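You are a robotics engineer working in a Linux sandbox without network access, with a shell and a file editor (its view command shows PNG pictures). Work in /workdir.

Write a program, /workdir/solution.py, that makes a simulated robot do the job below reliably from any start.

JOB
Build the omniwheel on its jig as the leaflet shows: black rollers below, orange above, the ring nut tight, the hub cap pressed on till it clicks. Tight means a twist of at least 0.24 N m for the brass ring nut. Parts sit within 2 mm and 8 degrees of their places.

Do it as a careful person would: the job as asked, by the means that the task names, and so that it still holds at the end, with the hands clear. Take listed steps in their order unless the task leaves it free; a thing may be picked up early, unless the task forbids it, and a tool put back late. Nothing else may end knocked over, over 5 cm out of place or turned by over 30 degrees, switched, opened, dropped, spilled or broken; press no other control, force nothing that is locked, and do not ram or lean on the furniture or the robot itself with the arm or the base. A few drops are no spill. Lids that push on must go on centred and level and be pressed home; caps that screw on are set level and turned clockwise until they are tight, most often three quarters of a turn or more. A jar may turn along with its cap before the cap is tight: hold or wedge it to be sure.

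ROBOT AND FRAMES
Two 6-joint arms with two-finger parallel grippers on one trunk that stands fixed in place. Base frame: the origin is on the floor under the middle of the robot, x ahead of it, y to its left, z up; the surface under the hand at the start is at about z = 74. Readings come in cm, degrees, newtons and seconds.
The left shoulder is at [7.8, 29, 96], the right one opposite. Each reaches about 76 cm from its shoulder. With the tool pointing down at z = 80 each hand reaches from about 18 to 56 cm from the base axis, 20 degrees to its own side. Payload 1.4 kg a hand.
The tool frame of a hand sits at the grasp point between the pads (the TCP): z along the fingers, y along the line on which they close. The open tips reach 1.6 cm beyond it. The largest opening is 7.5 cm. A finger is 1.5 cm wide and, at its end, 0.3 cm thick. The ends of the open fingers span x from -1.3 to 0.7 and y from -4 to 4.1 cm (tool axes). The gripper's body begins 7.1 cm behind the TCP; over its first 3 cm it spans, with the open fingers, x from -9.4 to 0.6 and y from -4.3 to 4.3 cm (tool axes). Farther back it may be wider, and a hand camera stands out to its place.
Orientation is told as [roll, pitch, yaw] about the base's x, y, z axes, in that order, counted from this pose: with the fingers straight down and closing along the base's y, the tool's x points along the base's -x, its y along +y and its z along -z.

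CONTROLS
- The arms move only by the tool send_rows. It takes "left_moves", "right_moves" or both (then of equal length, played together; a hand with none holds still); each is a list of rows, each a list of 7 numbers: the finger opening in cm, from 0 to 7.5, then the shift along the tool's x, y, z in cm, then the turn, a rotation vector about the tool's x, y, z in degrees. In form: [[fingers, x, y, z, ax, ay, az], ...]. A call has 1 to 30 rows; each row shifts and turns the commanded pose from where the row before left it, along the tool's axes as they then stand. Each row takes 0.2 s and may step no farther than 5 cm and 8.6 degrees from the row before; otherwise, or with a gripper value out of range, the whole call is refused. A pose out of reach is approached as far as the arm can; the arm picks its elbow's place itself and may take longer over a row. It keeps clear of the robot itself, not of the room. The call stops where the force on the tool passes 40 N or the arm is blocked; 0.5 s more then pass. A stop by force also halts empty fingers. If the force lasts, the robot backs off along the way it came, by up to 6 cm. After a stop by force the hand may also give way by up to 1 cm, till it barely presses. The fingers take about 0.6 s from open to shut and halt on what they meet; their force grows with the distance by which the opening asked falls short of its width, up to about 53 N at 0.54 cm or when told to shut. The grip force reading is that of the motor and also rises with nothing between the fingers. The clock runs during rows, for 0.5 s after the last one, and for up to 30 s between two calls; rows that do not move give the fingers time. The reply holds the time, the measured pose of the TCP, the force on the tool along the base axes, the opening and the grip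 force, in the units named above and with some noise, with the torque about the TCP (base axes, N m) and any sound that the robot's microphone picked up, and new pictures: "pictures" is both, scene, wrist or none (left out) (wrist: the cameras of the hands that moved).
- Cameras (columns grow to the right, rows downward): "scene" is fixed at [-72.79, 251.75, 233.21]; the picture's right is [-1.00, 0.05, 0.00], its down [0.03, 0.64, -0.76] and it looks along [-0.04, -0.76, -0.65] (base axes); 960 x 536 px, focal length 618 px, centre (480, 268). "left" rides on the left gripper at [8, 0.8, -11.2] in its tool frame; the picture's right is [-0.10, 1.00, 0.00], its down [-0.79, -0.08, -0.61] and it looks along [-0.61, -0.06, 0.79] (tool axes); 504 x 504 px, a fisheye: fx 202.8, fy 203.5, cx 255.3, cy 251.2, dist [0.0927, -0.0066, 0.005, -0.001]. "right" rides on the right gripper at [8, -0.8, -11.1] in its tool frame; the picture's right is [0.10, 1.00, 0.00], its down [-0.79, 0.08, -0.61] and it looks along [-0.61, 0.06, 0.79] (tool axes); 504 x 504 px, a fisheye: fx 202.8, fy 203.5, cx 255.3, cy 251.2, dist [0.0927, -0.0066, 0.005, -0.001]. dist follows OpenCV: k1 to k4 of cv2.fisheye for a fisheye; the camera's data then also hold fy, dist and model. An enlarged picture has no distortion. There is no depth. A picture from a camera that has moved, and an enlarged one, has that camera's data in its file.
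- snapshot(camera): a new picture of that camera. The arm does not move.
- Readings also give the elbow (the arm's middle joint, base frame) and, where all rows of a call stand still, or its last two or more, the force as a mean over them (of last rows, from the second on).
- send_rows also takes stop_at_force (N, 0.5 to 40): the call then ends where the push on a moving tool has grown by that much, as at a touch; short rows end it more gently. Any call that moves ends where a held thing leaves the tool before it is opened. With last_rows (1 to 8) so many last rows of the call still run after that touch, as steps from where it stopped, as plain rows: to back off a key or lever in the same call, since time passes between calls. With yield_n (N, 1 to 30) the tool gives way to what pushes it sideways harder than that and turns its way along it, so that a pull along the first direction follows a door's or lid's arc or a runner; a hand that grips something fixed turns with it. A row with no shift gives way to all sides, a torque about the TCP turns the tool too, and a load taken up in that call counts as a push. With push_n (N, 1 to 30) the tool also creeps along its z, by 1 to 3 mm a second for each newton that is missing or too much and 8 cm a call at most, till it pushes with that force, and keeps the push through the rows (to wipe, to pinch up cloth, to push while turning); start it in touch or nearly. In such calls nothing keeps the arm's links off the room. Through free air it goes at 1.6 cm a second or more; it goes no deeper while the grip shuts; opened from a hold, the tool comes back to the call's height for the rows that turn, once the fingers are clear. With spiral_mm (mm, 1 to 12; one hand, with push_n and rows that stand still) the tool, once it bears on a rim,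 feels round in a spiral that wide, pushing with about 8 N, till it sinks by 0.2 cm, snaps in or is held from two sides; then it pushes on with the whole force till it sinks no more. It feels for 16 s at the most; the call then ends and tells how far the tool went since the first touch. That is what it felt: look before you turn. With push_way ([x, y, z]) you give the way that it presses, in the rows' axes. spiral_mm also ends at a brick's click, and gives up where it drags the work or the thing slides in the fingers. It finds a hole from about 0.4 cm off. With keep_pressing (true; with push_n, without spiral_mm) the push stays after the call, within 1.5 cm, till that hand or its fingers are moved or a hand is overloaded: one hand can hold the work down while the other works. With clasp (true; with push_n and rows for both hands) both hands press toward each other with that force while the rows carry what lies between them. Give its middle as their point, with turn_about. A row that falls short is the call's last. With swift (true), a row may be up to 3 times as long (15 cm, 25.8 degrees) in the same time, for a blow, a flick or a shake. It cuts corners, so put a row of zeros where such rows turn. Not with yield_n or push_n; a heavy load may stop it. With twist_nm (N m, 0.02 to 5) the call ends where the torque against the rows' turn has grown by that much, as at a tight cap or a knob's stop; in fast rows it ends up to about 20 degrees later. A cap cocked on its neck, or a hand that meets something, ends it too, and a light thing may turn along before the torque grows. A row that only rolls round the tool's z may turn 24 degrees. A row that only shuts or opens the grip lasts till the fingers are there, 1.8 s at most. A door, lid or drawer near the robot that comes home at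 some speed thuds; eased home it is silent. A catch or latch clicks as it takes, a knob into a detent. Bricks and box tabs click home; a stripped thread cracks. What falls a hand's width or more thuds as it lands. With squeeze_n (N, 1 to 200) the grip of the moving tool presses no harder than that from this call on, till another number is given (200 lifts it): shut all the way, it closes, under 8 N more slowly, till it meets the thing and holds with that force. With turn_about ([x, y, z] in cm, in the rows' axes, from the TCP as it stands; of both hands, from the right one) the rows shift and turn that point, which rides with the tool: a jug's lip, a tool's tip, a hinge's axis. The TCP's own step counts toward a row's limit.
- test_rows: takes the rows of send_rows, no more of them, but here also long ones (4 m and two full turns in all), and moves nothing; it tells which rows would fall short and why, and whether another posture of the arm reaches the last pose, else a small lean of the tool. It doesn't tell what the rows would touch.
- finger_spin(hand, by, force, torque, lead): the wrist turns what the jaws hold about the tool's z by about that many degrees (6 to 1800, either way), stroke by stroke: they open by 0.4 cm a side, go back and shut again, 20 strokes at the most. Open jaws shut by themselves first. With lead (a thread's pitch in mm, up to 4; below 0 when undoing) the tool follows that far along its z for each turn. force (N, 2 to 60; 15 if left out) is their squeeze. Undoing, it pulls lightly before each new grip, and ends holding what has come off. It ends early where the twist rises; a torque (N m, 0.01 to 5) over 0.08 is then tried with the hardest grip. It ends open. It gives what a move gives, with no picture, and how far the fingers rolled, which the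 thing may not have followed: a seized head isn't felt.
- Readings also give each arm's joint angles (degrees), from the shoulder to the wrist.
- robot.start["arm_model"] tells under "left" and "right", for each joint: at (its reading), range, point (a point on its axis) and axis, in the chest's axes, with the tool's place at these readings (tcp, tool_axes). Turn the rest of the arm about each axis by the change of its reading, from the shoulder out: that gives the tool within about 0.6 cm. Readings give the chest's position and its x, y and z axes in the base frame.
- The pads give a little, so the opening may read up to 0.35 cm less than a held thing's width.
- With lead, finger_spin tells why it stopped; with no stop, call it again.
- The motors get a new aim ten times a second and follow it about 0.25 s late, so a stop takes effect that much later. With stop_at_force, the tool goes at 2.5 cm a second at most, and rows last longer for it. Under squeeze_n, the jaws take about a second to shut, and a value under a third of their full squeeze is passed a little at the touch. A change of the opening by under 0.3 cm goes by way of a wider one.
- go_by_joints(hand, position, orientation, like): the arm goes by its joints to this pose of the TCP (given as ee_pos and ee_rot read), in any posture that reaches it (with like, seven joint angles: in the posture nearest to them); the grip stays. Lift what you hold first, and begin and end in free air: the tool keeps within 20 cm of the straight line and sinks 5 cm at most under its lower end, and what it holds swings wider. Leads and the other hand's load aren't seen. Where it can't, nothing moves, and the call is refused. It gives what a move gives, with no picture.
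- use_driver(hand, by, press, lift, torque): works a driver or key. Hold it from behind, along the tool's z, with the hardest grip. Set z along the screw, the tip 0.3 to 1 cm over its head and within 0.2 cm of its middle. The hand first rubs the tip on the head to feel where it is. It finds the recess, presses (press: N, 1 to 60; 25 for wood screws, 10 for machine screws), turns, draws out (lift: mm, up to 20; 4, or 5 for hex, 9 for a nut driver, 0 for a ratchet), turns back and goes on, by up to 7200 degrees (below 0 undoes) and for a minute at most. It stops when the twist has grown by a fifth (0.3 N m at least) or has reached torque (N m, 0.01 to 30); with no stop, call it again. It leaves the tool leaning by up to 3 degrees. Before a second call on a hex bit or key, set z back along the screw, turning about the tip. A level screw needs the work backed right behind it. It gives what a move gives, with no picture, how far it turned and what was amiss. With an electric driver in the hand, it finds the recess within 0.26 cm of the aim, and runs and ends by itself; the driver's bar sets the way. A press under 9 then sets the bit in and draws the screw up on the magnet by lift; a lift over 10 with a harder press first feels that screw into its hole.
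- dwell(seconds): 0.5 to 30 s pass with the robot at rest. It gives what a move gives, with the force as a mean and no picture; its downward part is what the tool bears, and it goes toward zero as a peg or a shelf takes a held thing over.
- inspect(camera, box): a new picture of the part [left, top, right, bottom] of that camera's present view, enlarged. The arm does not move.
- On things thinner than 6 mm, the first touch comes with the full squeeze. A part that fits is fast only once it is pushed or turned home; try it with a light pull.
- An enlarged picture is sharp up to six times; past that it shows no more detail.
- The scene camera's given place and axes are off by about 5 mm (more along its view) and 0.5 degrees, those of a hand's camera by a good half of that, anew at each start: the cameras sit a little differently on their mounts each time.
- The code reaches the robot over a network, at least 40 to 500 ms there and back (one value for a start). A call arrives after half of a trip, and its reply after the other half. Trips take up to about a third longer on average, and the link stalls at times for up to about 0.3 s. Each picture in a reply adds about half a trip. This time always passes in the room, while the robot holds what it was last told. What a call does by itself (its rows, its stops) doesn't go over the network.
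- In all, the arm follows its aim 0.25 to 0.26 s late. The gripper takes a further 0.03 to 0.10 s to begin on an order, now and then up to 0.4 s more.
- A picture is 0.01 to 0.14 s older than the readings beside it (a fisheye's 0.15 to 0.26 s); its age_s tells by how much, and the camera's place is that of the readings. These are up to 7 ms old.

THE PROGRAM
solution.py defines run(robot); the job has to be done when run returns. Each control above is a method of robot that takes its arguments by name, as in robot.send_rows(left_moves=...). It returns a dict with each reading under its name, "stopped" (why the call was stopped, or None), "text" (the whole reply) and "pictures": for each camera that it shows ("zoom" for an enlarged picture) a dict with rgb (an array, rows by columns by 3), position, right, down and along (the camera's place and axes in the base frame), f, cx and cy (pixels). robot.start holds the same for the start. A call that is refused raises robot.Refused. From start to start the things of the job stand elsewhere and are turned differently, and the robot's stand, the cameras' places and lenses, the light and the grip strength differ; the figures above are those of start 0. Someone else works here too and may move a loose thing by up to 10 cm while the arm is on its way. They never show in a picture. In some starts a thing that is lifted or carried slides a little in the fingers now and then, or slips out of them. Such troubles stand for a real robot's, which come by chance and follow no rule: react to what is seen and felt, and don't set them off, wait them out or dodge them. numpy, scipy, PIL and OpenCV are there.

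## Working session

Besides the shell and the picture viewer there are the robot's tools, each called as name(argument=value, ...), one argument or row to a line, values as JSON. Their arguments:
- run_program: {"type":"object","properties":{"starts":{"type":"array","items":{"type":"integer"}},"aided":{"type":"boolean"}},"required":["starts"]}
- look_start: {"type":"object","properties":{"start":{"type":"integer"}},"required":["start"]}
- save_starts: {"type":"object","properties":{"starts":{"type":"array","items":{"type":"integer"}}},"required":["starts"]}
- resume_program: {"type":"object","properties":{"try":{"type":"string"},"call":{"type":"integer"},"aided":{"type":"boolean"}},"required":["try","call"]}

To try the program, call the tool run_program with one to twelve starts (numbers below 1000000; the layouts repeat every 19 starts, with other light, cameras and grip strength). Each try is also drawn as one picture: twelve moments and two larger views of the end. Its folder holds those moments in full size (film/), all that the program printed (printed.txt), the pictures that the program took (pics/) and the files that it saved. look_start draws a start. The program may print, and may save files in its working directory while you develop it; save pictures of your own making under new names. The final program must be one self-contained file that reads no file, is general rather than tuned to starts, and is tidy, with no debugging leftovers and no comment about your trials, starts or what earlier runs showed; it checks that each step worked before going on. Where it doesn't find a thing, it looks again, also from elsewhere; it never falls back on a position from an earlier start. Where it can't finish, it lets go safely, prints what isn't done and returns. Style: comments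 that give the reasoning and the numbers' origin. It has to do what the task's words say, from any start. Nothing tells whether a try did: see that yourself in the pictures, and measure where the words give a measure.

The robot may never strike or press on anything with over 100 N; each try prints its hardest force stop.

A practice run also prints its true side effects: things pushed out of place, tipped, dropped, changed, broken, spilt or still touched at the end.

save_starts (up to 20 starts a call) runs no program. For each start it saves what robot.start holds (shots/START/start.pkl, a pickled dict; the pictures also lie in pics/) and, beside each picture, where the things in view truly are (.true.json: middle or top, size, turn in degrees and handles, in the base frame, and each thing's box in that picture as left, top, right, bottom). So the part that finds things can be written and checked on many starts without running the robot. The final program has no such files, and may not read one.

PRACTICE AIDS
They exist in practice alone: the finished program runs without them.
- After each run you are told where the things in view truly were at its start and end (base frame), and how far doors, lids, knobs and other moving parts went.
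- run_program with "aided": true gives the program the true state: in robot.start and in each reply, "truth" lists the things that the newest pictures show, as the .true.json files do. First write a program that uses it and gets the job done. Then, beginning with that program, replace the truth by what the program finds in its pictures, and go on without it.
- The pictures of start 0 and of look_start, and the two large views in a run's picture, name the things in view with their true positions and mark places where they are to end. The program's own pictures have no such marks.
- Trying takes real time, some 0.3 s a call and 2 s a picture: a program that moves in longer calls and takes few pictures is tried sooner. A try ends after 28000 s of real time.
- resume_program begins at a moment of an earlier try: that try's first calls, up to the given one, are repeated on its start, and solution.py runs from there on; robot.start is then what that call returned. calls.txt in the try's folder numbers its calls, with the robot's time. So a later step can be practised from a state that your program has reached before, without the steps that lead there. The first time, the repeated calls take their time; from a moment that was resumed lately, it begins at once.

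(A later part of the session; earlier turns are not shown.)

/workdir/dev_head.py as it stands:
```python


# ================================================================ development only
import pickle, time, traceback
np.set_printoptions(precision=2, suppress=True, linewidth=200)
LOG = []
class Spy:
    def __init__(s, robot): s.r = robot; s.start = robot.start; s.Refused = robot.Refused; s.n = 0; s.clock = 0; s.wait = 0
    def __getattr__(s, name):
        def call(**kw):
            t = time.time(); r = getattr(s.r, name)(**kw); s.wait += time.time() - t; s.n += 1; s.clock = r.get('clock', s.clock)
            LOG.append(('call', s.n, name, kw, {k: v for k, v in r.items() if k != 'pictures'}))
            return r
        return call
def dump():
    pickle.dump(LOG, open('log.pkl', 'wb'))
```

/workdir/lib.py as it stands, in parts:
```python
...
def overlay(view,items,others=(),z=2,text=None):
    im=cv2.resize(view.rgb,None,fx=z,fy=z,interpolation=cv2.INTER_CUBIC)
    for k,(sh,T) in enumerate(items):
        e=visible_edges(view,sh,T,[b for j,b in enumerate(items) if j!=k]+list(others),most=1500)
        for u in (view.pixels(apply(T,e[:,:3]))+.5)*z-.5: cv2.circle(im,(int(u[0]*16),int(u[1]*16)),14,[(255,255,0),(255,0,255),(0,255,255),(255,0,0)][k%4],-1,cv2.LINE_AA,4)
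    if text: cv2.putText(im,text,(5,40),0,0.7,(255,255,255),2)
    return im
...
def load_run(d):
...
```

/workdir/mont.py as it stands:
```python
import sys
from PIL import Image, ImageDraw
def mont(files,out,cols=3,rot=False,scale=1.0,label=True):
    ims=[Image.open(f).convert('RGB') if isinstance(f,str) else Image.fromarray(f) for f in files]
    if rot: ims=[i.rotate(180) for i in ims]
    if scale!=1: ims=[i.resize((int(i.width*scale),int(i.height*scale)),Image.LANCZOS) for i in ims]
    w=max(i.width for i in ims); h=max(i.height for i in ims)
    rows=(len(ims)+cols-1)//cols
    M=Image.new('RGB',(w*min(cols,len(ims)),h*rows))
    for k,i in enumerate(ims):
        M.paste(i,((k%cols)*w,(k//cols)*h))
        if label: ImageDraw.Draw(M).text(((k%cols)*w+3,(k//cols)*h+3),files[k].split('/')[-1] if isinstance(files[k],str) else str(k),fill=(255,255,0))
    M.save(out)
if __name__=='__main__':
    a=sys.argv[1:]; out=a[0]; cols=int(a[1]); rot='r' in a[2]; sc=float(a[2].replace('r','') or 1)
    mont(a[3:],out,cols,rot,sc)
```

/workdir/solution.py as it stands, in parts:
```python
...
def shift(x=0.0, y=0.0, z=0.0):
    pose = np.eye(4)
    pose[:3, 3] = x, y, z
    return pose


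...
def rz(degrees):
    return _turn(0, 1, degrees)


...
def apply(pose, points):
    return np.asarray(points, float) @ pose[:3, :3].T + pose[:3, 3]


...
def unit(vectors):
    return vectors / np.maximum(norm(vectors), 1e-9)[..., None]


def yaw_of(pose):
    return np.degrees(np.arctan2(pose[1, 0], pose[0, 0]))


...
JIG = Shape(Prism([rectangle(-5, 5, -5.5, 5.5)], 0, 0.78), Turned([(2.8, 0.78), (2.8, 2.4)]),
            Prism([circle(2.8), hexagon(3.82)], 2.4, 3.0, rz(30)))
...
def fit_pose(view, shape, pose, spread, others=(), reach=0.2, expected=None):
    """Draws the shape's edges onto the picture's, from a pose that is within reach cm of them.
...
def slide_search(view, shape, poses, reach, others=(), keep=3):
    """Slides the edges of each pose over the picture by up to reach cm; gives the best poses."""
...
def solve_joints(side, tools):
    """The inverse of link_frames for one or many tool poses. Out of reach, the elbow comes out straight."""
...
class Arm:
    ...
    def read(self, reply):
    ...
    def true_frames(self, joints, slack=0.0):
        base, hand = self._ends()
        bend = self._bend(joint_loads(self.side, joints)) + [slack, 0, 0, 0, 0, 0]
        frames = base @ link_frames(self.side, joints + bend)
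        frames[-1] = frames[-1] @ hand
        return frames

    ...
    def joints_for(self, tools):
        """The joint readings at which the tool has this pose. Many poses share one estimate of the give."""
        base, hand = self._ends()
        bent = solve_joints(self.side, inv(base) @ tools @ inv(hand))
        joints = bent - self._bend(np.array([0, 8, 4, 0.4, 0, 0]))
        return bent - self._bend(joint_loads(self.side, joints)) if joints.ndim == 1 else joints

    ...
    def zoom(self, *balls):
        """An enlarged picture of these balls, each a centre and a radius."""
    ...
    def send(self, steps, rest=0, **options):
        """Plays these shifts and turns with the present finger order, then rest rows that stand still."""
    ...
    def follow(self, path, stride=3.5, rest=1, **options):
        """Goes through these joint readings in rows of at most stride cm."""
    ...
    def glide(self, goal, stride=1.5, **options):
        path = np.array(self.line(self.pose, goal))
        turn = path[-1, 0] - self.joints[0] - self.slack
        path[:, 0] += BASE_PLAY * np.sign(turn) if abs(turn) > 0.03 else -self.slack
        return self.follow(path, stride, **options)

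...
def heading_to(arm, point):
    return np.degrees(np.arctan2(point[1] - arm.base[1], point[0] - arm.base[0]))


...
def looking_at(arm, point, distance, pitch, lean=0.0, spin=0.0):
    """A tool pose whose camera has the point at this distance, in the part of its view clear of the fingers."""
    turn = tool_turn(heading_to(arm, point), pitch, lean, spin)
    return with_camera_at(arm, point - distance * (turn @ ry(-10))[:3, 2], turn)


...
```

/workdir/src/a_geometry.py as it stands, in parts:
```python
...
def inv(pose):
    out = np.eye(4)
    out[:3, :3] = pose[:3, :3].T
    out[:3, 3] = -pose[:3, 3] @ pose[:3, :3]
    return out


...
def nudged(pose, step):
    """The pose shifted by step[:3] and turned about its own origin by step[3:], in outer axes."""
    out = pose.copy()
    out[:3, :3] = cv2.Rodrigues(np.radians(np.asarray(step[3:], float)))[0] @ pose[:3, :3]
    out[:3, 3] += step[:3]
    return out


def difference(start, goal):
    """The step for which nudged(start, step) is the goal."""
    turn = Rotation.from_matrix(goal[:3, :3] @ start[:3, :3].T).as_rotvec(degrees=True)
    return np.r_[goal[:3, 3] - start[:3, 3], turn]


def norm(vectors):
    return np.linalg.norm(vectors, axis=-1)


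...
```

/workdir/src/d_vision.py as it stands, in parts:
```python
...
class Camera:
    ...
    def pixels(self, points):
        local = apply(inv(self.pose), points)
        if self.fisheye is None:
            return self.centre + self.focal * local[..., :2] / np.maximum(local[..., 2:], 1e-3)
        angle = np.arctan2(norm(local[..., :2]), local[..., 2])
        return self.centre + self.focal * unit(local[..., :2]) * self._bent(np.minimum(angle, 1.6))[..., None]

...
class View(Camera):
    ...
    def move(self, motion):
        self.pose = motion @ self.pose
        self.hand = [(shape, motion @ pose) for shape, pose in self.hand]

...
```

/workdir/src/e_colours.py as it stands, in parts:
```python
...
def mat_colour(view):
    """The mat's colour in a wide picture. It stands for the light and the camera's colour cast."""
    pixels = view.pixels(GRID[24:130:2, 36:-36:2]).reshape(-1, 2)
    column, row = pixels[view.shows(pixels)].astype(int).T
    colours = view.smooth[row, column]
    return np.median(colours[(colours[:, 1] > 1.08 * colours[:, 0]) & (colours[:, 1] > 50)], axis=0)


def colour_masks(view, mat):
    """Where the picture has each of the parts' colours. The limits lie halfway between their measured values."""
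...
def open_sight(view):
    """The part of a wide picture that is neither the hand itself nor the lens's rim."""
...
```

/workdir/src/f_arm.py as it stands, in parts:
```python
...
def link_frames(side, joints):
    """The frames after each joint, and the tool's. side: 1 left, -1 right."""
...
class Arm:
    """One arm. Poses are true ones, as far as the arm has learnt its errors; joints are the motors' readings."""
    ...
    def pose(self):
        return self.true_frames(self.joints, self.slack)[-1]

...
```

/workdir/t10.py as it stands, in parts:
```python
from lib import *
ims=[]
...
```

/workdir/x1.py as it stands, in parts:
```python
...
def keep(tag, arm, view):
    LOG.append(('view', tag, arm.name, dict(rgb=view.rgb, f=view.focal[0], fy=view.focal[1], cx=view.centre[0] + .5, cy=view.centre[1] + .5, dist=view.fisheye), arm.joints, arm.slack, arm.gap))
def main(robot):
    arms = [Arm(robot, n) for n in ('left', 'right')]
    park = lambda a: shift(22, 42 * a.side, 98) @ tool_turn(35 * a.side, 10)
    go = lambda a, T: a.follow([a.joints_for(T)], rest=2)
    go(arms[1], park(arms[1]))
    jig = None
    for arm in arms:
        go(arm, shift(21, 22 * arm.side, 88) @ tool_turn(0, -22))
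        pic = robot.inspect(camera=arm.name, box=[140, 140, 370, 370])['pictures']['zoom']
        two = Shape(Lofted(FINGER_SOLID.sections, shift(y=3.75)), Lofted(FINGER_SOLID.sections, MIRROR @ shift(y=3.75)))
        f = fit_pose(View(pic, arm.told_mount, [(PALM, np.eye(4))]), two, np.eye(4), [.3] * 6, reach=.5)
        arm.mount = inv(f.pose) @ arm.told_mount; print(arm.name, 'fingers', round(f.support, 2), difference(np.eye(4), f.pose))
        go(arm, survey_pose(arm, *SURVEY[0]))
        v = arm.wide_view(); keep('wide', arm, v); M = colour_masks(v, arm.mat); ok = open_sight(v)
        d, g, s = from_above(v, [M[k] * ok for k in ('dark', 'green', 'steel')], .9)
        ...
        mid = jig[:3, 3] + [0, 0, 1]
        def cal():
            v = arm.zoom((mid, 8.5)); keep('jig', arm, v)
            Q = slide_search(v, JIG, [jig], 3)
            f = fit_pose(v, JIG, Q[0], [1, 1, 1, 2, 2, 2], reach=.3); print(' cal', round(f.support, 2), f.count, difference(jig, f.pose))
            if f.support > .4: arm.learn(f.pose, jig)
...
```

View /workdir/my/a.png

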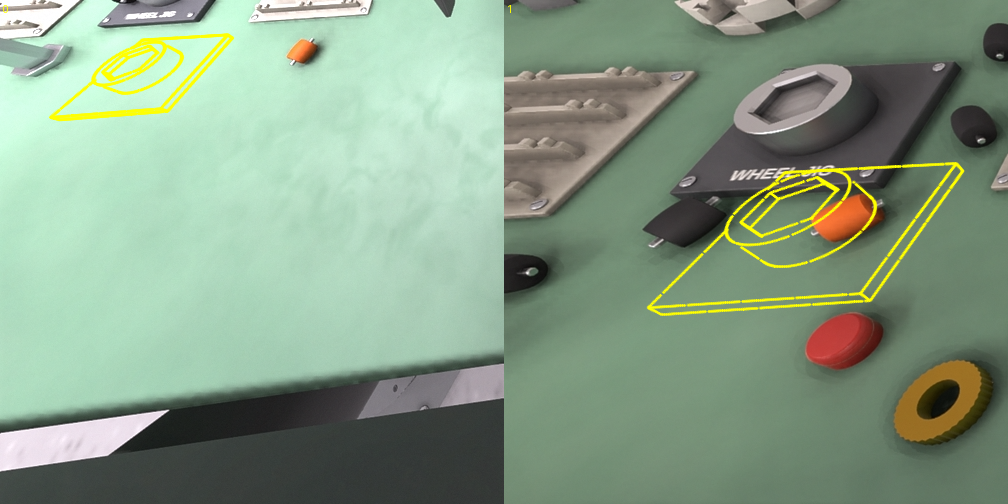

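```bash
cd /workdir; cat >> lib.py <<'EOF'
import json, re
def truth(layout):
    out={}
    for f in _g.glob('/workdir/shots/%d/pics/*.true.json'%layout):
        j=json.load(open(f)); j=j if isinstance(j,list) else next(v for v in j.values() if isinstance(v,list))
        for t in j:
            if 'centre' in t: out[(t['name'],tuple(np.round(t['centre'],1)))]=t.get('yaw',0)
    for f in _g.glob('/workdir/runs/007_start%d/out.pkl'%(layout+19)):
        for c in pickle.load(open(f,'rb')):
            for t in c['truth']: out[(t['name'],tuple(np.round(t['centre'],1)))]=t.get('yaw',0)
    res=[]
    for (n,c),y in out.items():
        if not any(n==m and norm(np.array(c)-d)<.5 for m,d,_ in res): res.append((n,np.array(c),y))
    return res
EOF
cat > t11.py <<'EOF'
from lib import *
from scipy.optimize import least_squares
KIND={'black barrel roller':'black','orange barrel roller':'orange','brass ring nut':'brass','red hub cap':'red','blue top disc':'blue'}
def pnp(v,tr):
    M=colour_masks(v,mat_colour(v)); ok=open_sight(v); B={}
    for k in set(KIND.values()):
        n,lab,st,ce=cv2.connectedComponentsWithStats(np.uint8(M[k]))
        B[k]=np.array([ce[i] for i in range(1,n) if 15<st[i,4]<(4000 if k=='blue' else 700) and ok[lab==i].all()]+[[-999,-999]])
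    P=np.array([c-[0,0,.5*(n[:4]=='blue')] for n,c,y in tr if n in KIND]); K=[KIND[n] for n,c,y in tr if n in KIND]; T0=v.pose.copy()
    def res(x):
        v.pose=nudged(T0,x); u=v.pixels(P); return np.array([(B[k]-p)[norm(B[k]-p).argmin()] for k,p in zip(K,u)])
    best=min(([0,0,0,a,b,c] for a in range(-10,11,2) for b in range(-10,11,2) for c in (-4,0,4)),key=lambda x:np.minimum(norm(res(np.array(x,float))),10).sum())
    x=np.array(best,float)
    for s in (6,3,1.5,.7): x=least_squares(lambda x:np.r_[res(x).ravel(),x*s/[8,8,8,20,20,20]],x,loss='cauchy',f_scale=s).x
    r=norm(res(x)); return v.pose,(r<1.2).sum()
out=[]
XL=Arm(_R,'left').told_mount; XR=Arm(_R,'right').told_mount
for d in sorted(_g.glob('runs/00[89]_*')):
    st=int(d.split('start')[1]); L,A,V,jig=load_run(d); tr=truth(st%19)
    for v in V:
        if v.tag!='wide': continue
        R=link_frames(v.arm.side,v.q)[-1]; v.move(R@v.arm.mount@inv(v.pose)); T,n=pnp(v,tr); T=T@inv(v.arm.mount)
        out.append((st,v.arm.side,v.q,v.slack,R,T,n))
        if st in (30,31,35): print(st,v.arm.name,n,v.q.round(),'base',difference(R,T),'tool',difference(np.eye(4),inv(R)@T))
pickle.dump(out,open('my/pnp.pkl','wb'))
EOF
sed -i 's/^from lib import \*/from lib import *\nfrom lib import _R,_g/' t11.py; python3 t11.py
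```

```text
30 left 9 [30. 25. 76. 56. 91.  5.] base [-0.3  -0.36  0.28  0.45 -2.5  -0.92] tool [ 0.01 -0.46 -0.31 -0.96 -2.07  1.44]
30 left 2 [20. 59. 19. 69. 90.  2.] base [ 1.5  -3.03  4.03  7.74  4.43  1.03] tool [-4.16 -2.48 -2.05 -5.63  6.61  2.29]
30 left 5 [-6. 59. 26. 69. 91.  2.] base [-0.12 -0.06  0.61  0.83 -1.42 -1.05] tool [-0.16 -0.04 -0.6  -0.09 -1.52  1.22]
30 left 9 [-7. 25. 83. 67. 90.  3.] base [-0.09 -0.06  0.39  0.7  -2.28 -1.3 ] tool [ 0.07 -0.04 -0.4  -0.2  -2.36  1.33]
30 left 5 [39. 32. 77. 68. 89.  3.] base [ 0.   -0.96  0.49  0.61 -1.41 -0.65] tool [-0.58 -0.79 -0.45 -1.27 -0.79  0.73]
30 right 11 [29. 25. 76. 56. 91.  5.] base [-0.54  1.27  1.41  2.03 -7.5  -1.27] tool [-0.58  1.4  -1.27  1.61 -7.69  0.58]
30 right 1 [17. 61. 22. 74. 89.  0.] base [-41.98 -16.81  -5.3   29.49 -46.72  -3.32] tool [ 43.54  -3.51 -12.86 -12.13 -53.5    7.36]
30 right 0 [-8. 55. 27. 70. 88.  1.] base [11.57 -9.07  3.38 12.43 14.02 30.75] tool [-12.98  -7.18   2.75 -23.25  16.95 -21.65]
30 right 0 [-9. 24. 86. 70. 88.  2.] base [ -2.86 -12.12  12.69  -4.33  18.33   8.01] tool [  0.57 -12.05 -13.06   7.58  17.48  -7.5 ]
30 right 2 [35. 36. 73. 74. 87.  1.] base [ 2.43  0.83  5.38  4.7   2.56 -1.14] tool [-2.21 -0.41 -5.52 -5.37 -0.59  0.85]
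31 left 10 [29. 25. 77. 55. 91.  5.] base [-0.27  0.76 -0.49  2.79  1.09 -0.57] tool [ 0.71  0.58  0.22 -1.7   2.16  1.33]
31 left 6 [19. 38. 59. 46. 90.  1.] base [-0.45  0.36 -0.84  2.45  1.56 -0.45] tool [ 0.94  0.21  0.34 -1.21  2.25  1.45]
31 left 6 [-9. 44. 50. 54. 89.  0.] base [-6847.52     8.99     7.77    -0.1    -38.23    44.18] tool [ 5707.21   989.51 -3652.04   -18.67   -38.49   -39.79]
31 left 7 [-11.  15.  97.  59.  89.  -1.] base [-0.57 -0.4   0.3   1.09  1.84 -1.12] tool [ 0.57 -0.29 -0.41 -1.17  1.64  1.33]
31 left 1 [40. 22. 92. 59. 89.  5.] base [  2.36   6.36   0.57 -12.21   5.17  -3.72] tool [ 1.57  6.56 -0.97 13.37 -2.6   2.01]
31 right 9 [30. 27. 73. 57. 92.  5.] base [-0.42  0.68  0.79  2.07 -4.61 -1.57] tool [-0.21  0.8  -0.76  0.64 -5.07  1.4 ]
31 right 3 [21. 58. 27. 68. 91.  2.] base [ 1.37  0.43  4.06  4.   -6.6  -1.27] tool [-3.13 -0.03 -2.96 -0.95 -7.52  1.94]
31 right 2 [-5. 59. 20. 74. 90.  3.] base [-0.03  0.95  7.68 -6.96  0.95 -2.64] tool [-3.26  1.1  -6.93  7.47 -0.02 -0.75]
31 right 9 [-5. 21. 90. 66. 90.  4.] base [-4.76  0.19 -3.66 -0.74  4.01 -0.93] tool [ 4.92 -0.6   3.39  1.42  3.83  0.89]
31 right 6 [39. 34. 76. 70. 90.  4.] base [-0.58  0.95  0.59  2.75 -4.61 -0.92] tool [-0.08  1.12 -0.58  0.43 -5.36  0.88]
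35 left 8 [29. 25. 76. 56. 91.  5.] base [-0.37 -0.47  0.47  0.11 -3.29 -3.31] tool [-0.04 -0.59 -0.48 -0.01 -2.9   3.66]
35 left 1 [21. 58. 25. 67. 90.  3.] base [ 21.79  -8.01 -25.1   30.95 109.89   2.82] tool [ -7.56  -0.39  33.34   1.09 114.    -6.69]
35 left 1 [-5. 60. 22. 70. 90.  4.] base [-26.47   4.87   4.34 -14.27  27.05  14.77] tool [ 20.38   8.45 -16.01   1.79  28.4  -18.55]
35 left 9 [-6. 28. 80. 69. 91.  4.] base [-2.7  -0.15 -1.73 -1.39  2.65 -3.55] tool [2.79 0.27 1.58 1.15 2.8  3.52]
35 left 9 [38. 32. 76. 69. 91.  3.] base [-0.28 -0.82 -0.03 -1.01 -2.55 -3.35] tool [-0.23 -0.83  0.03 -0.49 -2.71  3.34]
35 right 10 [29. 27. 75. 55. 91.  5.] base [-0.17 -0.34  0.    1.2   1.24 -3.05] tool [ 0.28 -0.24 -0.12 -0.32  0.59  3.44]
35 right 1 [19. 47. 45. 54. 92.  1.] base [  0.44   7.82  23.58 -20.59  17.46  17.5 ] tool [-15.62   6.67 -18.13   1.89  22.13 -23.27]
35 right 2 [-8. 45. 50. 55. 92. -0.] base [  -1.85 -295.68    4.79   25.92  -11.86   46.58] tool [ -37.11 -292.01   28.35  -46.91   -9.21  -26.41]
35 right 6 [-9. 17. 96. 59. 91.  0.] base [-0.16  0.1  -0.06  1.44 -0.18 -3.07] tool [ 0.18  0.08  0.03 -1.01  0.12  3.24]
35 right 9 [40. 29. 83. 62. 91.  5.] base [-0.38 -0.21 -0.03  0.38  0.1  -3.38] tool [ 0.44  0.04 -0.01 -0.04 -0.08  3.4 ]
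```

```bash
cd /workdir; python3 - <<'EOF'
s=open('x1.py').read()
a=s.index("    go(arms[1], park"); 
s2=s.replace("go(arms[1], park(arms[1]))","go(arms[0], park(arms[0]))").replace("for arm in arms:","for arm in arms[1:]:")
a=s2.index("        def cal():")
s2=s2[:a]+'''        def cal(tag):
            v = arm.zoom((mid, 12 if 'D' in tag else 9)); keep('jig', arm, v)
            eye = v.pose[:3, 3]
            Q = slide_search(v, JIG, [shift(*((mid - eye) * k)) @ jig for k in (-.14, -.07, 0, .07)], 7)
            f = max([fit_pose(v, JIG, p, [2, 2, 2, 5, 5, 5], reach=.4) for p in Q], key=lambda f: f.support)
            T = jig @ inv(f.pose) @ arm.pose; LOG.append(('obs', tag, arm.joints, T, f.support))
            print(tag, round(f.support, 2), arm.joints.round(2), difference(link_frames(-1, arm.joints)[-1], T), solve_joints(-1, T) - arm.joints)
        D = looking_at(arm, mid, 30, 40)
        go(arm, D); cal('D'); arm.send([], 1); cal('D still')
        arm.follow([np.array([-8, 56, 23, 70, 88, 1.])]); go(arm, D); cal('D after stretch')
        arm.read(robot.dwell(seconds=3)); cal('D dwell')
        arm.send([], 1); cal('D still')
        arm.send([[0, 0, .05, 0, 0, 0]], 1); cal('D tiny')
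        arm.send([[0, 0, 1, 0, 0, 0]], 1); cal('D 1cm')
        arm.send([[0, 0, 3, 0, 0, 0]], 1); cal('D 3cm')
        for d in (1, .1, .1, -.1, -.1, -.1, -.1, -1, .3, .3):
            arm.follow([arm.joints + [d, 0, 0, 0, 0, 0]]); cal('j1 %g' % d)
        rng = np.random.default_rng(0)
        for k in range(6):
            G = nudged(arm.pose, rng.normal(size=6) * (2 if k < 3 else .15)); out = []
            for i in range(5):
                arm.glide(G); m = difference(arm.pose, G); out.append((round(float(norm(m[:3])), 2), round(float(norm(m[3:])), 2)))
            print(out)
        LOG.append(('arm', arm.name, arm.errors, arm.mount, arm.sightings, jig))
'''
open('x2.py','w').write(s2)
EOF
cat src/[a-y]_*.py dev_head.py x2.py > solution.py
```

```text
(no output)
```

run_program(
  starts=[30],
)

```text
start 30: the program ran to its end; ended at 96 s after 73 calls; force stops 0; side effects: none; picture: runs/010_start30/film.png
truly, at the start (base frame, cm): wheel hub middle [39.2, 18.4, 78.2], turned 170.0 degrees; grey lower disc middle [64.6, 34.4, 74.6], turned -86.0 degrees; white middle disc middle [60.3, 19.4, 75.1], turned -86.0 degrees; blue top disc middle [58.7, -3.7, 75.3], turned -179.0 degrees; black barrel roller middle [55.6, 37.8, 75.0], turned -110.0 degrees; black barrel roller middle [70.1, 11.4, 75.0], turned -47.0 degrees; black barrel roller middle [47.0, 14.0, 75.8], turned 29.0 degrees; black barrel roller middle [39.0, 41.5, 75.0], turned 88.0 degrees; black barrel roller middle [56.0, 31.2, 75.0], turned -139.0 degrees; black barrel roller middle [64.5, 9.0, 75.0], turned -100.0 degrees; orange barrel roller middle [37.7, -10.6, 75.0], turned 159.0 degrees; orange barrel roller middle [62.0, -27.8, 75.0], turned 173.0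 degrees; orange barrel roller middle [55.4, -21.9, 75.0], turned 102.0 degrees; orange barrel roller middle [58.3, 8.9, 75.0], turned -133.0 degrees; orange barrel roller middle [60.1, -12.8, 75.0], turned -90.0 degrees; brass ring nut middle [49.9, -25.1, 74.4], turned 95.0 degrees
truly, at the end (base frame, cm): wheel hub middle [39.2, 18.4, 78.2], turned 170.0 degrees; grey lower disc middle [64.6, 34.4, 74.6], turned -86.0 degrees; white middle disc middle [60.3, 19.4, 75.1], turned -86.0 degrees; blue top disc middle [58.7, -3.7, 75.3], turned -179.0 degrees; black barrel roller middle [55.6, 37.8, 75.0], turned -110.0 degrees; black barrel roller middle [70.1, 11.4, 75.0], turned -47.0 degrees; black barrel roller middle [47.0, 14.0, 75.8], turned 29.0 degrees; black barrel roller middle [39.0, 41.5, 75.0], turned 88.0 degrees; black barrel roller middle [56.0, 31.2, 75.0], turned -139.0 degrees; black barrel roller middle [64.5, 9.0, 75.0], turned -100.0 degrees; orange barrel roller middle [68.7, -2.9, 75.0], turned 41.0 degrees; orange barrel roller middle [37.7, -10.6, 75.0], turned 159.0 degrees; orange barrel roller middle [62.0, -27.8, 75.0], turned 173.0 degrees; orange barrel roller middle [55.4, -21.9, 75.0], turned 102.0 degrees; orange barrel roller middle [58.3, 8.9, 75.0], turned -133.0 degrees; orange barrel roller middle [60.1, -12.8, 75.0], turned -90.0 degrees
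.25 88.31 -2.38] [-8.58 -8.22  3.98  3.16  1.13  2.06] [ -2.84 -28.26  26.44   0.81  -5.29  -2.43]
D dwell 0.76 [41.88 27.53 95.36 24.22 88.32 -2.38] [-4.45 -1.19  1.82  3.61 -6.38 -0.6 ] [  4.12 -14.08  18.42 -11.43   4.27   2.71]
D still 0.75 [41.88 27.52 95.33 24.22 88.32 -2.38] [-4.45 -1.19  1.82  3.61 -6.35 -0.61] [  4.11 -14.04  18.35 -11.37   4.25   2.72]
D tiny 0.76 [41.89 27.51 95.28 24.22 88.33 -2.38] [-4.45 -1.19  1.83  3.6  -6.36 -0.6 ] [  4.11 -14.05  18.36 -11.37   4.26   2.7 ]
D 1cm 0.76 [41.94 28.18 94.06 23.13 88.39 -2.35] [-4.49 -1.16  1.92  3.73 -6.3  -0.68] [  4.1  -14.06  18.5  -11.55   4.28   2.71]
D 3cm 0.71 [42.13 34.15 91.29 20.64 88.54 -2.23] [-4.5  -1.1   1.85  3.61 -6.29 -0.64] [  4.03 -13.63  19.63 -13.     4.25   2.62]
j1 1 0.71 [43.04 34.12 91.03 20.6  88.65 -2.3 ] [-4.47 -1.13  1.85  3.77 -6.22 -0.65] [  4.04 -13.56  19.55 -13.03   4.24   2.64]
j1 0.1 0.71 [43.19 34.08 91.05 20.59 88.71 -2.33] [-4.48 -1.12  1.84  3.8  -6.21 -0.66] [  4.08 -13.53  19.54 -13.05   4.26   2.67]
j1 0.1 0.69 [43.24 34.05 91.09 20.57 88.71 -2.33] [-4.49 -1.11  1.84  3.82 -6.21 -0.66] [  4.1  -13.52  19.53 -13.06   4.27   2.69]
j1 -0.1 0.71 [43.21 34.07 91.07 20.58 88.7  -2.34] [-4.51 -1.09  1.84  3.8  -6.19 -0.62] [  4.12 -13.52  19.52 -13.02   4.26   2.68]
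j1 -0.1 0.71 [43.17 34.07 91.06 20.58 88.7  -2.34] [-4.54 -1.06  1.83  3.8  -6.2  -0.58] [  4.18 -13.52  19.54 -13.05   4.27   2.69]
j1 -0.1 0.71 [43.05 34.08 91.06 20.6  88.66 -2.37] [-4.6  -0.99  1.84  3.8  -6.23 -0.51] [  4.29 -13.54  19.55 -13.07   4.31   2.72]
j1 -0.1 0.72 [43.   34.08 91.05 20.6  88.66 -2.4 ] [-4.63 -0.96  1.84  3.79 -6.22 -0.46] [  4.34 -13.52  19.52 -13.04   4.31   2.72]
j1 -1 0.7 [42.11 34.17 90.88 20.68 88.69 -2.43] [-4.61 -0.97  1.83  3.65 -6.33 -0.42] [  4.24 -13.6   19.7  -13.15   4.27   2.57]
j1 0.3 0.7 [42.22 34.16 90.88 20.68 88.69 -2.46] [-4.55 -1.03  1.82  3.65 -6.29 -0.58] [  4.14 -13.57  19.65 -13.11   4.29   2.62]
j1 0.3 0.7 [42.4  34.16 90.96 20.59 88.73 -2.36] [-4.45 -1.12  1.86  3.68 -6.28 -0.65] [  3.97 -13.59  19.58 -13.02   4.21   2.57]
[(0.63, 0.37), (0.06, 0.1), (0.12, 0.17), (0.17, 0.24), (0.17, 0.22)]
[(0.29, 0.84), (0.07, 0.42), (0.14, 0.31), (0.29, 0.18), (0.16, 0.16)]
[(0.17, 0.36), (0.14, 0.36), (0.09, 0.15), (0.08, 0.14), (0.08, 0.29)]
[(0.15, 0.18), (0.36, 0.64), (0.2, 0.26), (0.07, 0.18), (0.04, 0.08)]
[(0.14, 0.22), (0.16, 0.27), (0.09, 0.11), (0.14, 0.18), (0.12, 0.21)]
[(0.2, 0.28), (0.19, 0.34), (0.18, 0.13), (0.12, 0.19), (0.14, 0.17)]
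```

```bash
cd /workdir; head -6 runs/010_start30/printed.txt; python3 - <<'EOF'
from lib import *
L,A,V,jig=load_run('runs/010_start30')
V=[v for v in V if v.tag=='jig']
mont([overlay(v,[(JIG,jig)],z=1) for v in V[1:5]],'my/a.png',4,True,.7)
for e in L:
    if e[0]=='call' and e[2]!='inspect' and 6<e[1]<20 and 'right_ee_pos' in e[4]: print(e[1],e[2],len(e[3].get('right_moves',[])),e[4]['clock'],e[4]['right_joint angles'],e[4]['right_ee_pos'],e[4]['right_elbow'],e[4]['chest position'], e[4]['text'][e[4]['text'].index('chest axes'):][60:260])
EOF
```

```text
right fingers 0.83 [ 0.3   0.07 -0.05 -0.2  -0.19  0.32]
jig 0.81 [44.37  7.55 71.08] [ 0.    0.   -2.92 -2.76  8.37  0.19]
D 0.76 [41.28 26.91 94.84 25.4  86.94 -1.94] [-4.4  -1.19  1.84  3.65 -6.47 -0.67] [  4.   -14.23  18.39 -11.42   4.2    2.7 ]
D still 0.76 [41.3  26.88 94.85 25.39 86.94 -1.94] [-4.39 -1.19  1.82  3.62 -6.46 -0.7 ] [  4.01 -14.2   18.39 -11.43   4.25   2.71]
D after stretch 0.26 [41.85 27.53 95.93 24.25 88.31 -2.38] [-8.58 -8.22  3.98  3.16  1.13  2.06] [ -2.84 -28.26  26.44   0.81  -5.29  -2.43]
D dwell 0.76 [41.88 27.53 95.36 24.22 88.32 -2.38] [-4.45 -1.19  1.82  3.61 -6.38 -0.6 ] [  4.12 -14.08  18.42 -11.43   4.27   2.71]
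7 send_rows 6 12.7 [41.2, 26.9, 0.0, 95.0, 25.2, 86.9, -2.0] [41.07, 1.73, 89.18] [16.3, -20.89, 119.63] [0.01, -0.01, 96.0] 0]]
9 send_rows 1 14.5 [41.2, 26.9, 0.0, 95.0, 25.2, 86.9, -1.9] [41.07, 1.73, 89.17] [16.49, -20.54, 119.72] [0.01, -0.01, 96.0] 0]]
11 send_rows 15 19.2 [-7.9, 55.8, 0.0, 27.8, 68.3, 87.9, 0.9] [60.48, -36.92, 96.29] [29.5, -33.4, 110.83] [0.01, -0.01, 96.0] 0]]
12 send_rows 16 23.3 [41.8, 27.5, 0.0, 96.1, 24.1, 88.3, -2.4] [40.87, 1.58, 88.16] [16.5, -20.55, 119.59] [0.01, -0.01, 96.0] 0]]
14 dwell 0 27.9 [41.8, 27.5, 0.0, 95.5, 24.0, 88.3, -2.4] [41.14, 1.81, 88.55] [16.5, -20.55, 119.59] [0.01, -0.01, 96.0] 0]]
16 send_rows 1 29.8 [41.8, 27.5, 0.0, 95.5, 24.0, 88.3, -2.4] [41.15, 1.83, 88.58] [16.5, -20.55, 119.59] [0.01, -0.01, 96.0] 0]]
18 send_rows 2 31.8 [41.8, 27.5, 0.0, 95.4, 24.0, 88.3, -2.4] [41.15, 1.86, 88.59] [16.5, -20.55, 119.59] [0.01, -0.01, 96.0] 0]]
```

View /workdir/my/a.png

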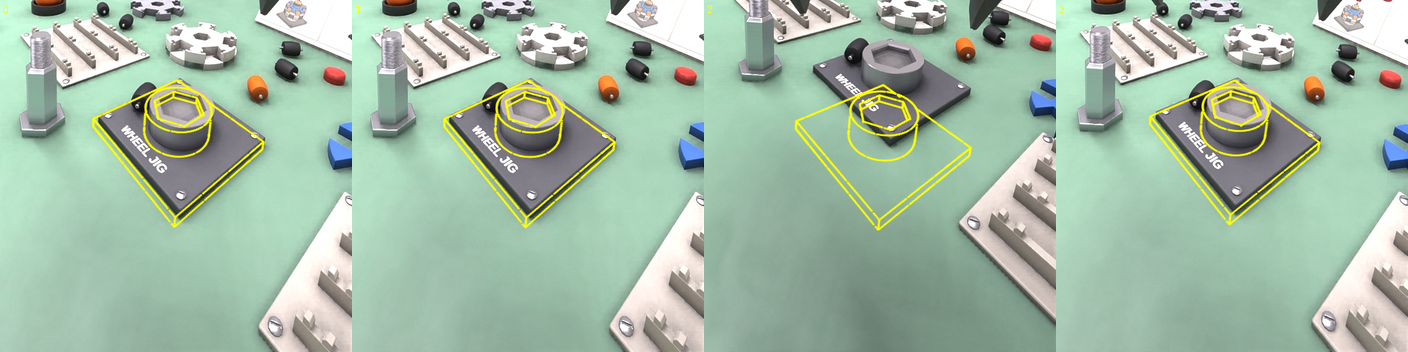

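```bash
cd /workdir; python3 - <<'EOF'
s=open('x2.py').read()
a=s.index("        def cal(tag):")
s=s[:a]+'''        def cal(tag):
            v = arm.zoom((mid + [2, 2, 0], 13)); keep('%s @%.1f' % (tag, robot.clock), arm, v)
        D = looking_at(arm, mid, 30, 40)
        def stretch(e, h=-8): arm.follow([np.array([h, 56 - (e - 23) / 2, e, 70 - (e - 23) / 2, 88, 1.])], rest=2)
        go(arm, D); cal('D')
        stretch(23); go(arm, D)
        for k in range(5): cal('A%d' % k); time.sleep(.4)
        arm.send([], 1); cal('A still')
        stretch(23); go(arm, D); arm.send([], 1); cal('B still')
        for e in (35, 45, 60): stretch(e); go(arm, D); cal('C%d' % e)
        stretch(23); arm.follow([arm.joints_for(D)], rest=14); cal('long rest')
        stretch(23, 45); cal('E'); arm.send([], 1); cal('E still'); arm.read(robot.dwell(seconds=3)); cal('E dwell')
        stretch(45, 45); cal('F'); arm.send([], 1); cal('F still')
        LOG.append(('arm', arm.name, arm.errors, arm.mount, arm.sightings, jig))
'''
open('x3.py','w').write(s)
EOF
cat src/[a-y]_*.py dev_head.py x3.py > solution.py
cat > t12.py <<'EOF'
from lib import *
L,A,V,jig=load_run(sys.argv[1])
for v in V[2:]:
    mid=jig[:3,3]; eye=v.pose[:3,3]; a=v.arm; P=[]
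    for e in range(-9,16,3):
        P.append(v.pose@inv(a.true_frames(v.q+[0,0,e,0,0,0])[-1]@a.mount)@jig)
    Q=slide_search(v,JIG,P,4)
    f=max([fit_pose(v,JIG,p,[2,2,2,5,5,5],reach=.4) for p in Q],key=lambda f:f.support)
    T=shift(47.5,10.4,74)@rz(yaw_of(jig)-1)@inv(f.pose)@v.pose@inv(a.mount)
    print('%-18s'%v.tag,round(f.support,2),v.q.round(1),difference(link_frames(-1,v.q)[-1],T),(solve_joints(-1,T)-v.q).round(1))
print([(e[4].get('clock'),e[4]['text'][:150]) for e in L if e[0]=='call' and e[2]=='inspect'][3:6])
EOF
```

```text
(no output)
```

run_program(
  starts=[30],
)

```text
start 30: the program ran to its end; ended at 88 s after 43 calls; force stops 0; side effects: none; picture: runs/011_start30/film.png
truly, at the start (base frame, cm): wheel hub middle [39.2, 18.4, 78.2], turned 170.0 degrees; grey lower disc middle [64.6, 34.4, 74.6], turned -86.0 degrees; white middle disc middle [60.3, 19.4, 75.1], turned -86.0 degrees; blue top disc middle [58.7, -3.7, 75.3], turned -179.0 degrees; black barrel roller middle [55.6, 37.8, 75.0], turned -110.0 degrees; black barrel roller middle [70.1, 11.4, 75.0], turned -47.0 degrees; black barrel roller middle [47.0, 14.0, 75.8], turned 29.0 degrees; black barrel roller middle [39.0, 41.5, 75.0], turned 88.0 degrees; black barrel roller middle [56.0, 31.2, 75.0], turned -139.0 degrees; black barrel roller middle [64.5, 9.0, 75.0], turned -100.0 degrees; orange barrel roller middle [37.7, -10.6, 75.0], turned 159.0 degrees; orange barrel roller middle [62.0, -27.8, 75.0], turned 173.0 degrees; orange barrel roller middle [55.4, -21.9, 75.0], turned 102.0 degrees; orange barrel roller middle [58.3, 8.9, 75.0], turned -133.0 degrees; orange barrel roller middle [60.1, -12.8, 75.0], turned -90.0 degrees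; brass ring nut middle [49.9, -25.1, 74.4], turned 95.0 degrees
truly, at the end (base frame, cm): wheel hub middle [39.2, 18.4, 78.2], turned 170.0 degrees; grey lower disc middle [64.6, 34.4, 74.6], turned -86.0 degrees; white middle disc middle [60.3, 19.4, 75.1], turned -86.0 degrees; blue top disc middle [58.7, -3.7, 75.3], turned -179.0 degrees; black barrel roller middle [55.6, 37.8, 75.0], turned -110.0 degrees; black barrel roller middle [70.1, 11.4, 75.0], turned -47.0 degrees; black barrel roller middle [47.0, 14.0, 75.8], turned 29.0 degrees; black barrel roller middle [39.0, 41.5, 75.0], turned 88.0 degrees; black barrel roller middle [56.0, 31.2, 75.0], turned -139.0 degrees; black barrel roller middle [64.5, 9.0, 75.0], turned -100.0 degrees; orange barrel roller middle [68.7, -2.9, 75.0], turned 41.0 degrees; orange barrel roller middle [37.7, -10.6, 75.0], turned 159.0 degrees; orange barrel roller middle [62.0, -27.8, 75.0], turned 173.0 degrees; orange barrel roller middle [55.4, -21.9, 75.0], turned 102.0 degrees; orange barrel roller middle [58.3, 8.9, 75.0], turned -133.0 degrees; orange barrel roller middle [60.1, -12.8, 75.0], turned -90.0 degrees
right fingers 0.83 [ 0.3   0.07 -0.05 -0.2  -0.2   0.3 ]
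jig 0.81 [44.38  7.54 71.08] [ 0.    0.   -2.92 -2.74  8.35  0.19]
```

```bash
cd /workdir; python3 t12.py runs/011_start30
```

```text
D @12.7            0.77 [41.3 26.4 95.8 24.4 86.8 -2. ] [-1.37  1.79  1.83  3.6  -6.45 -1.7 ] [ 4.1 -5.5  6.8 -8.5  4.9  3.6]
A0 @22.0           0.75 [41.7 24.7 97.8 20.7 88.3 -2.7] [-4.65 -1.33 -1.61  0.34 -2.96 -1.59] [  4.4  -8.5  17.1 -10.9   5.1   3.6]
A1 @22.0           0.74 [41.7 25.2 97.9 21.7 88.3 -2.7] [-3.63 -0.33 -1.37 -0.31 -2.57 -1.52] [ 4.3 -5.5 12.1 -8.1  5.1  3.6]
A2 @22.0           0.77 [41.7 25.2 97.5 21.8 88.3 -2.7] [-1.79  1.5   1.39  3.16 -5.8  -1.63] [ 4.3 -5.4  7.5 -8.4  5.   3.5]
A3 @22.0           0.77 [41.8 25.2 97.5 21.8 88.3 -2.7] [-1.48  1.8   1.93  3.78 -6.37 -1.66] [ 4.2 -5.4  6.7 -8.4  5.   3.5]
A4 @22.0           0.77 [41.7 25.2 97.4 21.8 88.3 -2.7] [-1.48  1.8   1.93  3.78 -6.36 -1.66] [ 4.2 -5.4  6.7 -8.4  5.   3.5]
A still @27.6      0.77 [41.8 25.2 97.4 21.8 88.3 -2.7] [-1.48  1.8   1.92  3.79 -6.38 -1.66] [ 4.2 -5.4  6.7 -8.4  5.   3.5]
B still @37.5      0.75 [42.2 27.7 95.  28.8 84.2  0.5] [-1.35  1.89  1.55  3.41 -6.55 -1.5 ] [ 4.3 -5.5  6.9 -8.7  4.9  3.7]
C35 @46.1          0.76 [42.1 26.9 98.1 23.9 87.3 -1.7] [-1.67  1.49  1.29  2.81 -5.83 -1.48] [ 4.2 -5.3  7.2 -8.1  4.9  3.5]
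C45 @54.8          0.77 [42.  27.  94.6 26.1 86.4 -1.1] [-1.4   1.85  1.77  3.6  -6.41 -1.59] [ 4.2 -5.4  6.8 -8.5  4.9  3.6]
C60 @63.1          0.76 [41.9 27.1 95.5 25.2 86.5 -1.1] [-1.42  1.89  1.77  3.59 -6.42 -1.53] [ 4.2 -5.4  6.7 -8.5  4.9  3.6]
long rest @74.7    0.77 [41.6 24.8 97.1 21.7 88.9 -3.1] [-1.46  1.74  1.99  3.81 -6.34 -1.7 ] [ 4.1 -5.5  6.7 -8.3  5.   3.4]
E @77.6            0.79 [44.8 63.9 13.8 75.5 88.7  0.7] [  0.14   4.13   7.22   8.09 -11.45  -2.13] [ 4.2 -5.9  0.  -7.7  5.8  3.6]
E still @79.1      0.8 [44.8 63.  13.8 74.7 88.7  0.6] [ -0.21   3.89   6.59   8.42 -11.72  -2.29] [  4.3 -12.2  14.  -15.8   6.1   3.7]
E dwell @83.6      0.73 [44.9 63.2 13.8 74.9 88.7  0.7] [-1.7   2.19  1.36  1.35 -5.5  -1.99] [  4.3 -12.3  22.3 -14.6   5.8   3.8]
F @86.0            0.68 [44.9 42.1 45.9 56.9 88.   0.9] [-3.46 -0.25 -4.26 -1.25 -1.47 -2.01] [  3.8  -9.7  25.7 -16.1   4.9   3.6]
F still @87.6      0.69 [44.9 42.6 45.8 57.8 88.   1. ] [-2.37  0.95 -2.35  0.1  -2.83 -1.98] [  3.8  -7.1  18.1 -13.    4.9   3.6]
[(None, '2.10 times; it has an f, cx and cy of its own'), (None, '2.08 times; it has an f, cx and cy of its own'), (None, '2.21 times; it has an f, cx and cy of its own')]
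```

```bash
cd /workdir; python3 - <<'EOF'
s=open('x1.py').read()
a=s.index("        def cal():")
s=s[:a]+'''        def cal(tag):
            v = arm.zoom((mid, 11.5)); keep('%s @%.1f' % (tag, robot.clock), arm, v)
        rng = np.random.default_rng(1); Q = []
        while len(Q) < 18:
            q = rng.uniform([-25, 0, 65, 0, 60, -110], [55, 60, 135, 80, 120, 110]); T = link_frames(arm.side, q)[-1]; C = T @ arm.mount
            d = unit(apply(inv(T), mid) - arm.mount[:3, 3]); al = np.degrees(np.arctan2(-d[0], d[2]))
            if T[2, 3] > 88 and C[2, 3] > 92 and T[0, 3] > 22 and C[0, 3] > 18 and T[1, 3] * arm.side > -10 and T[2, 2] < -.65 and -10 < al < 22 and abs(d[1]) < .62 and norm(C[:3, 3] - mid) < 46 and (len(Q) % 2 or q[0] < 20): Q.append(q)
        for q in sorted(Q, key=lambda q: q[5]):
            arm.follow([q], rest=5); cal('r')
        h = -arm.side * heading_to(arm, mid)
        for e in (80, 65, 55, 47, 40, 33, 26, 40, 55, 70):
            q1 = 66 - (e - 14) / 2
            for k in (8, 8): arm.follow([np.array([h, q1, e, 160 - q1 - e, 90, 0])], rest=k, stride=1)
            cal('e%d' % e)
        LOG.append(('arm', arm.name, arm.errors, arm.mount, arm.sightings, jig))
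        if arm.side > 0: go(arm, park(arm))
'''
open('x4.py','w').write(s)
EOF
cat src/[a-y]_*.py dev_head.py x4.py > solution.py; python3 - <<'EOF'
from lib import *
L,A,V,jig=load_run('runs/011_start30')
for e in L[-18:]:
    if e[0]=='call' and e[2]!='inspect': print(e[2],e[4]['clock'],e[4]['right_joint angles'],e[4]['right_ee_pos'])
EOF
```

```text
send_rows 77.6 [44.8, 60.7, 0.0, 16.8, 73.4, 88.6, 0.7] [45.08, 9.39, 96.99]
send_rows 79.1 [44.8, 61.8, 0.0, 16.4, 73.3, 88.6, 0.7] [45.17, 9.52, 96.17]
dwell 83.6 [44.8, 61.7, 0.0, 16.9, 73.2, 88.6, 0.7] [45.1, 9.44, 96.03]
send_rows 86.0 [44.9, 41.8, 0.0, 46.0, 56.6, 88.0, 1.0] [43.99, 8.7, 100.48]
send_rows 87.6 [44.9, 42.5, 0.0, 46.1, 57.5, 88.0, 1.0] [43.74, 8.5, 99.66]
```

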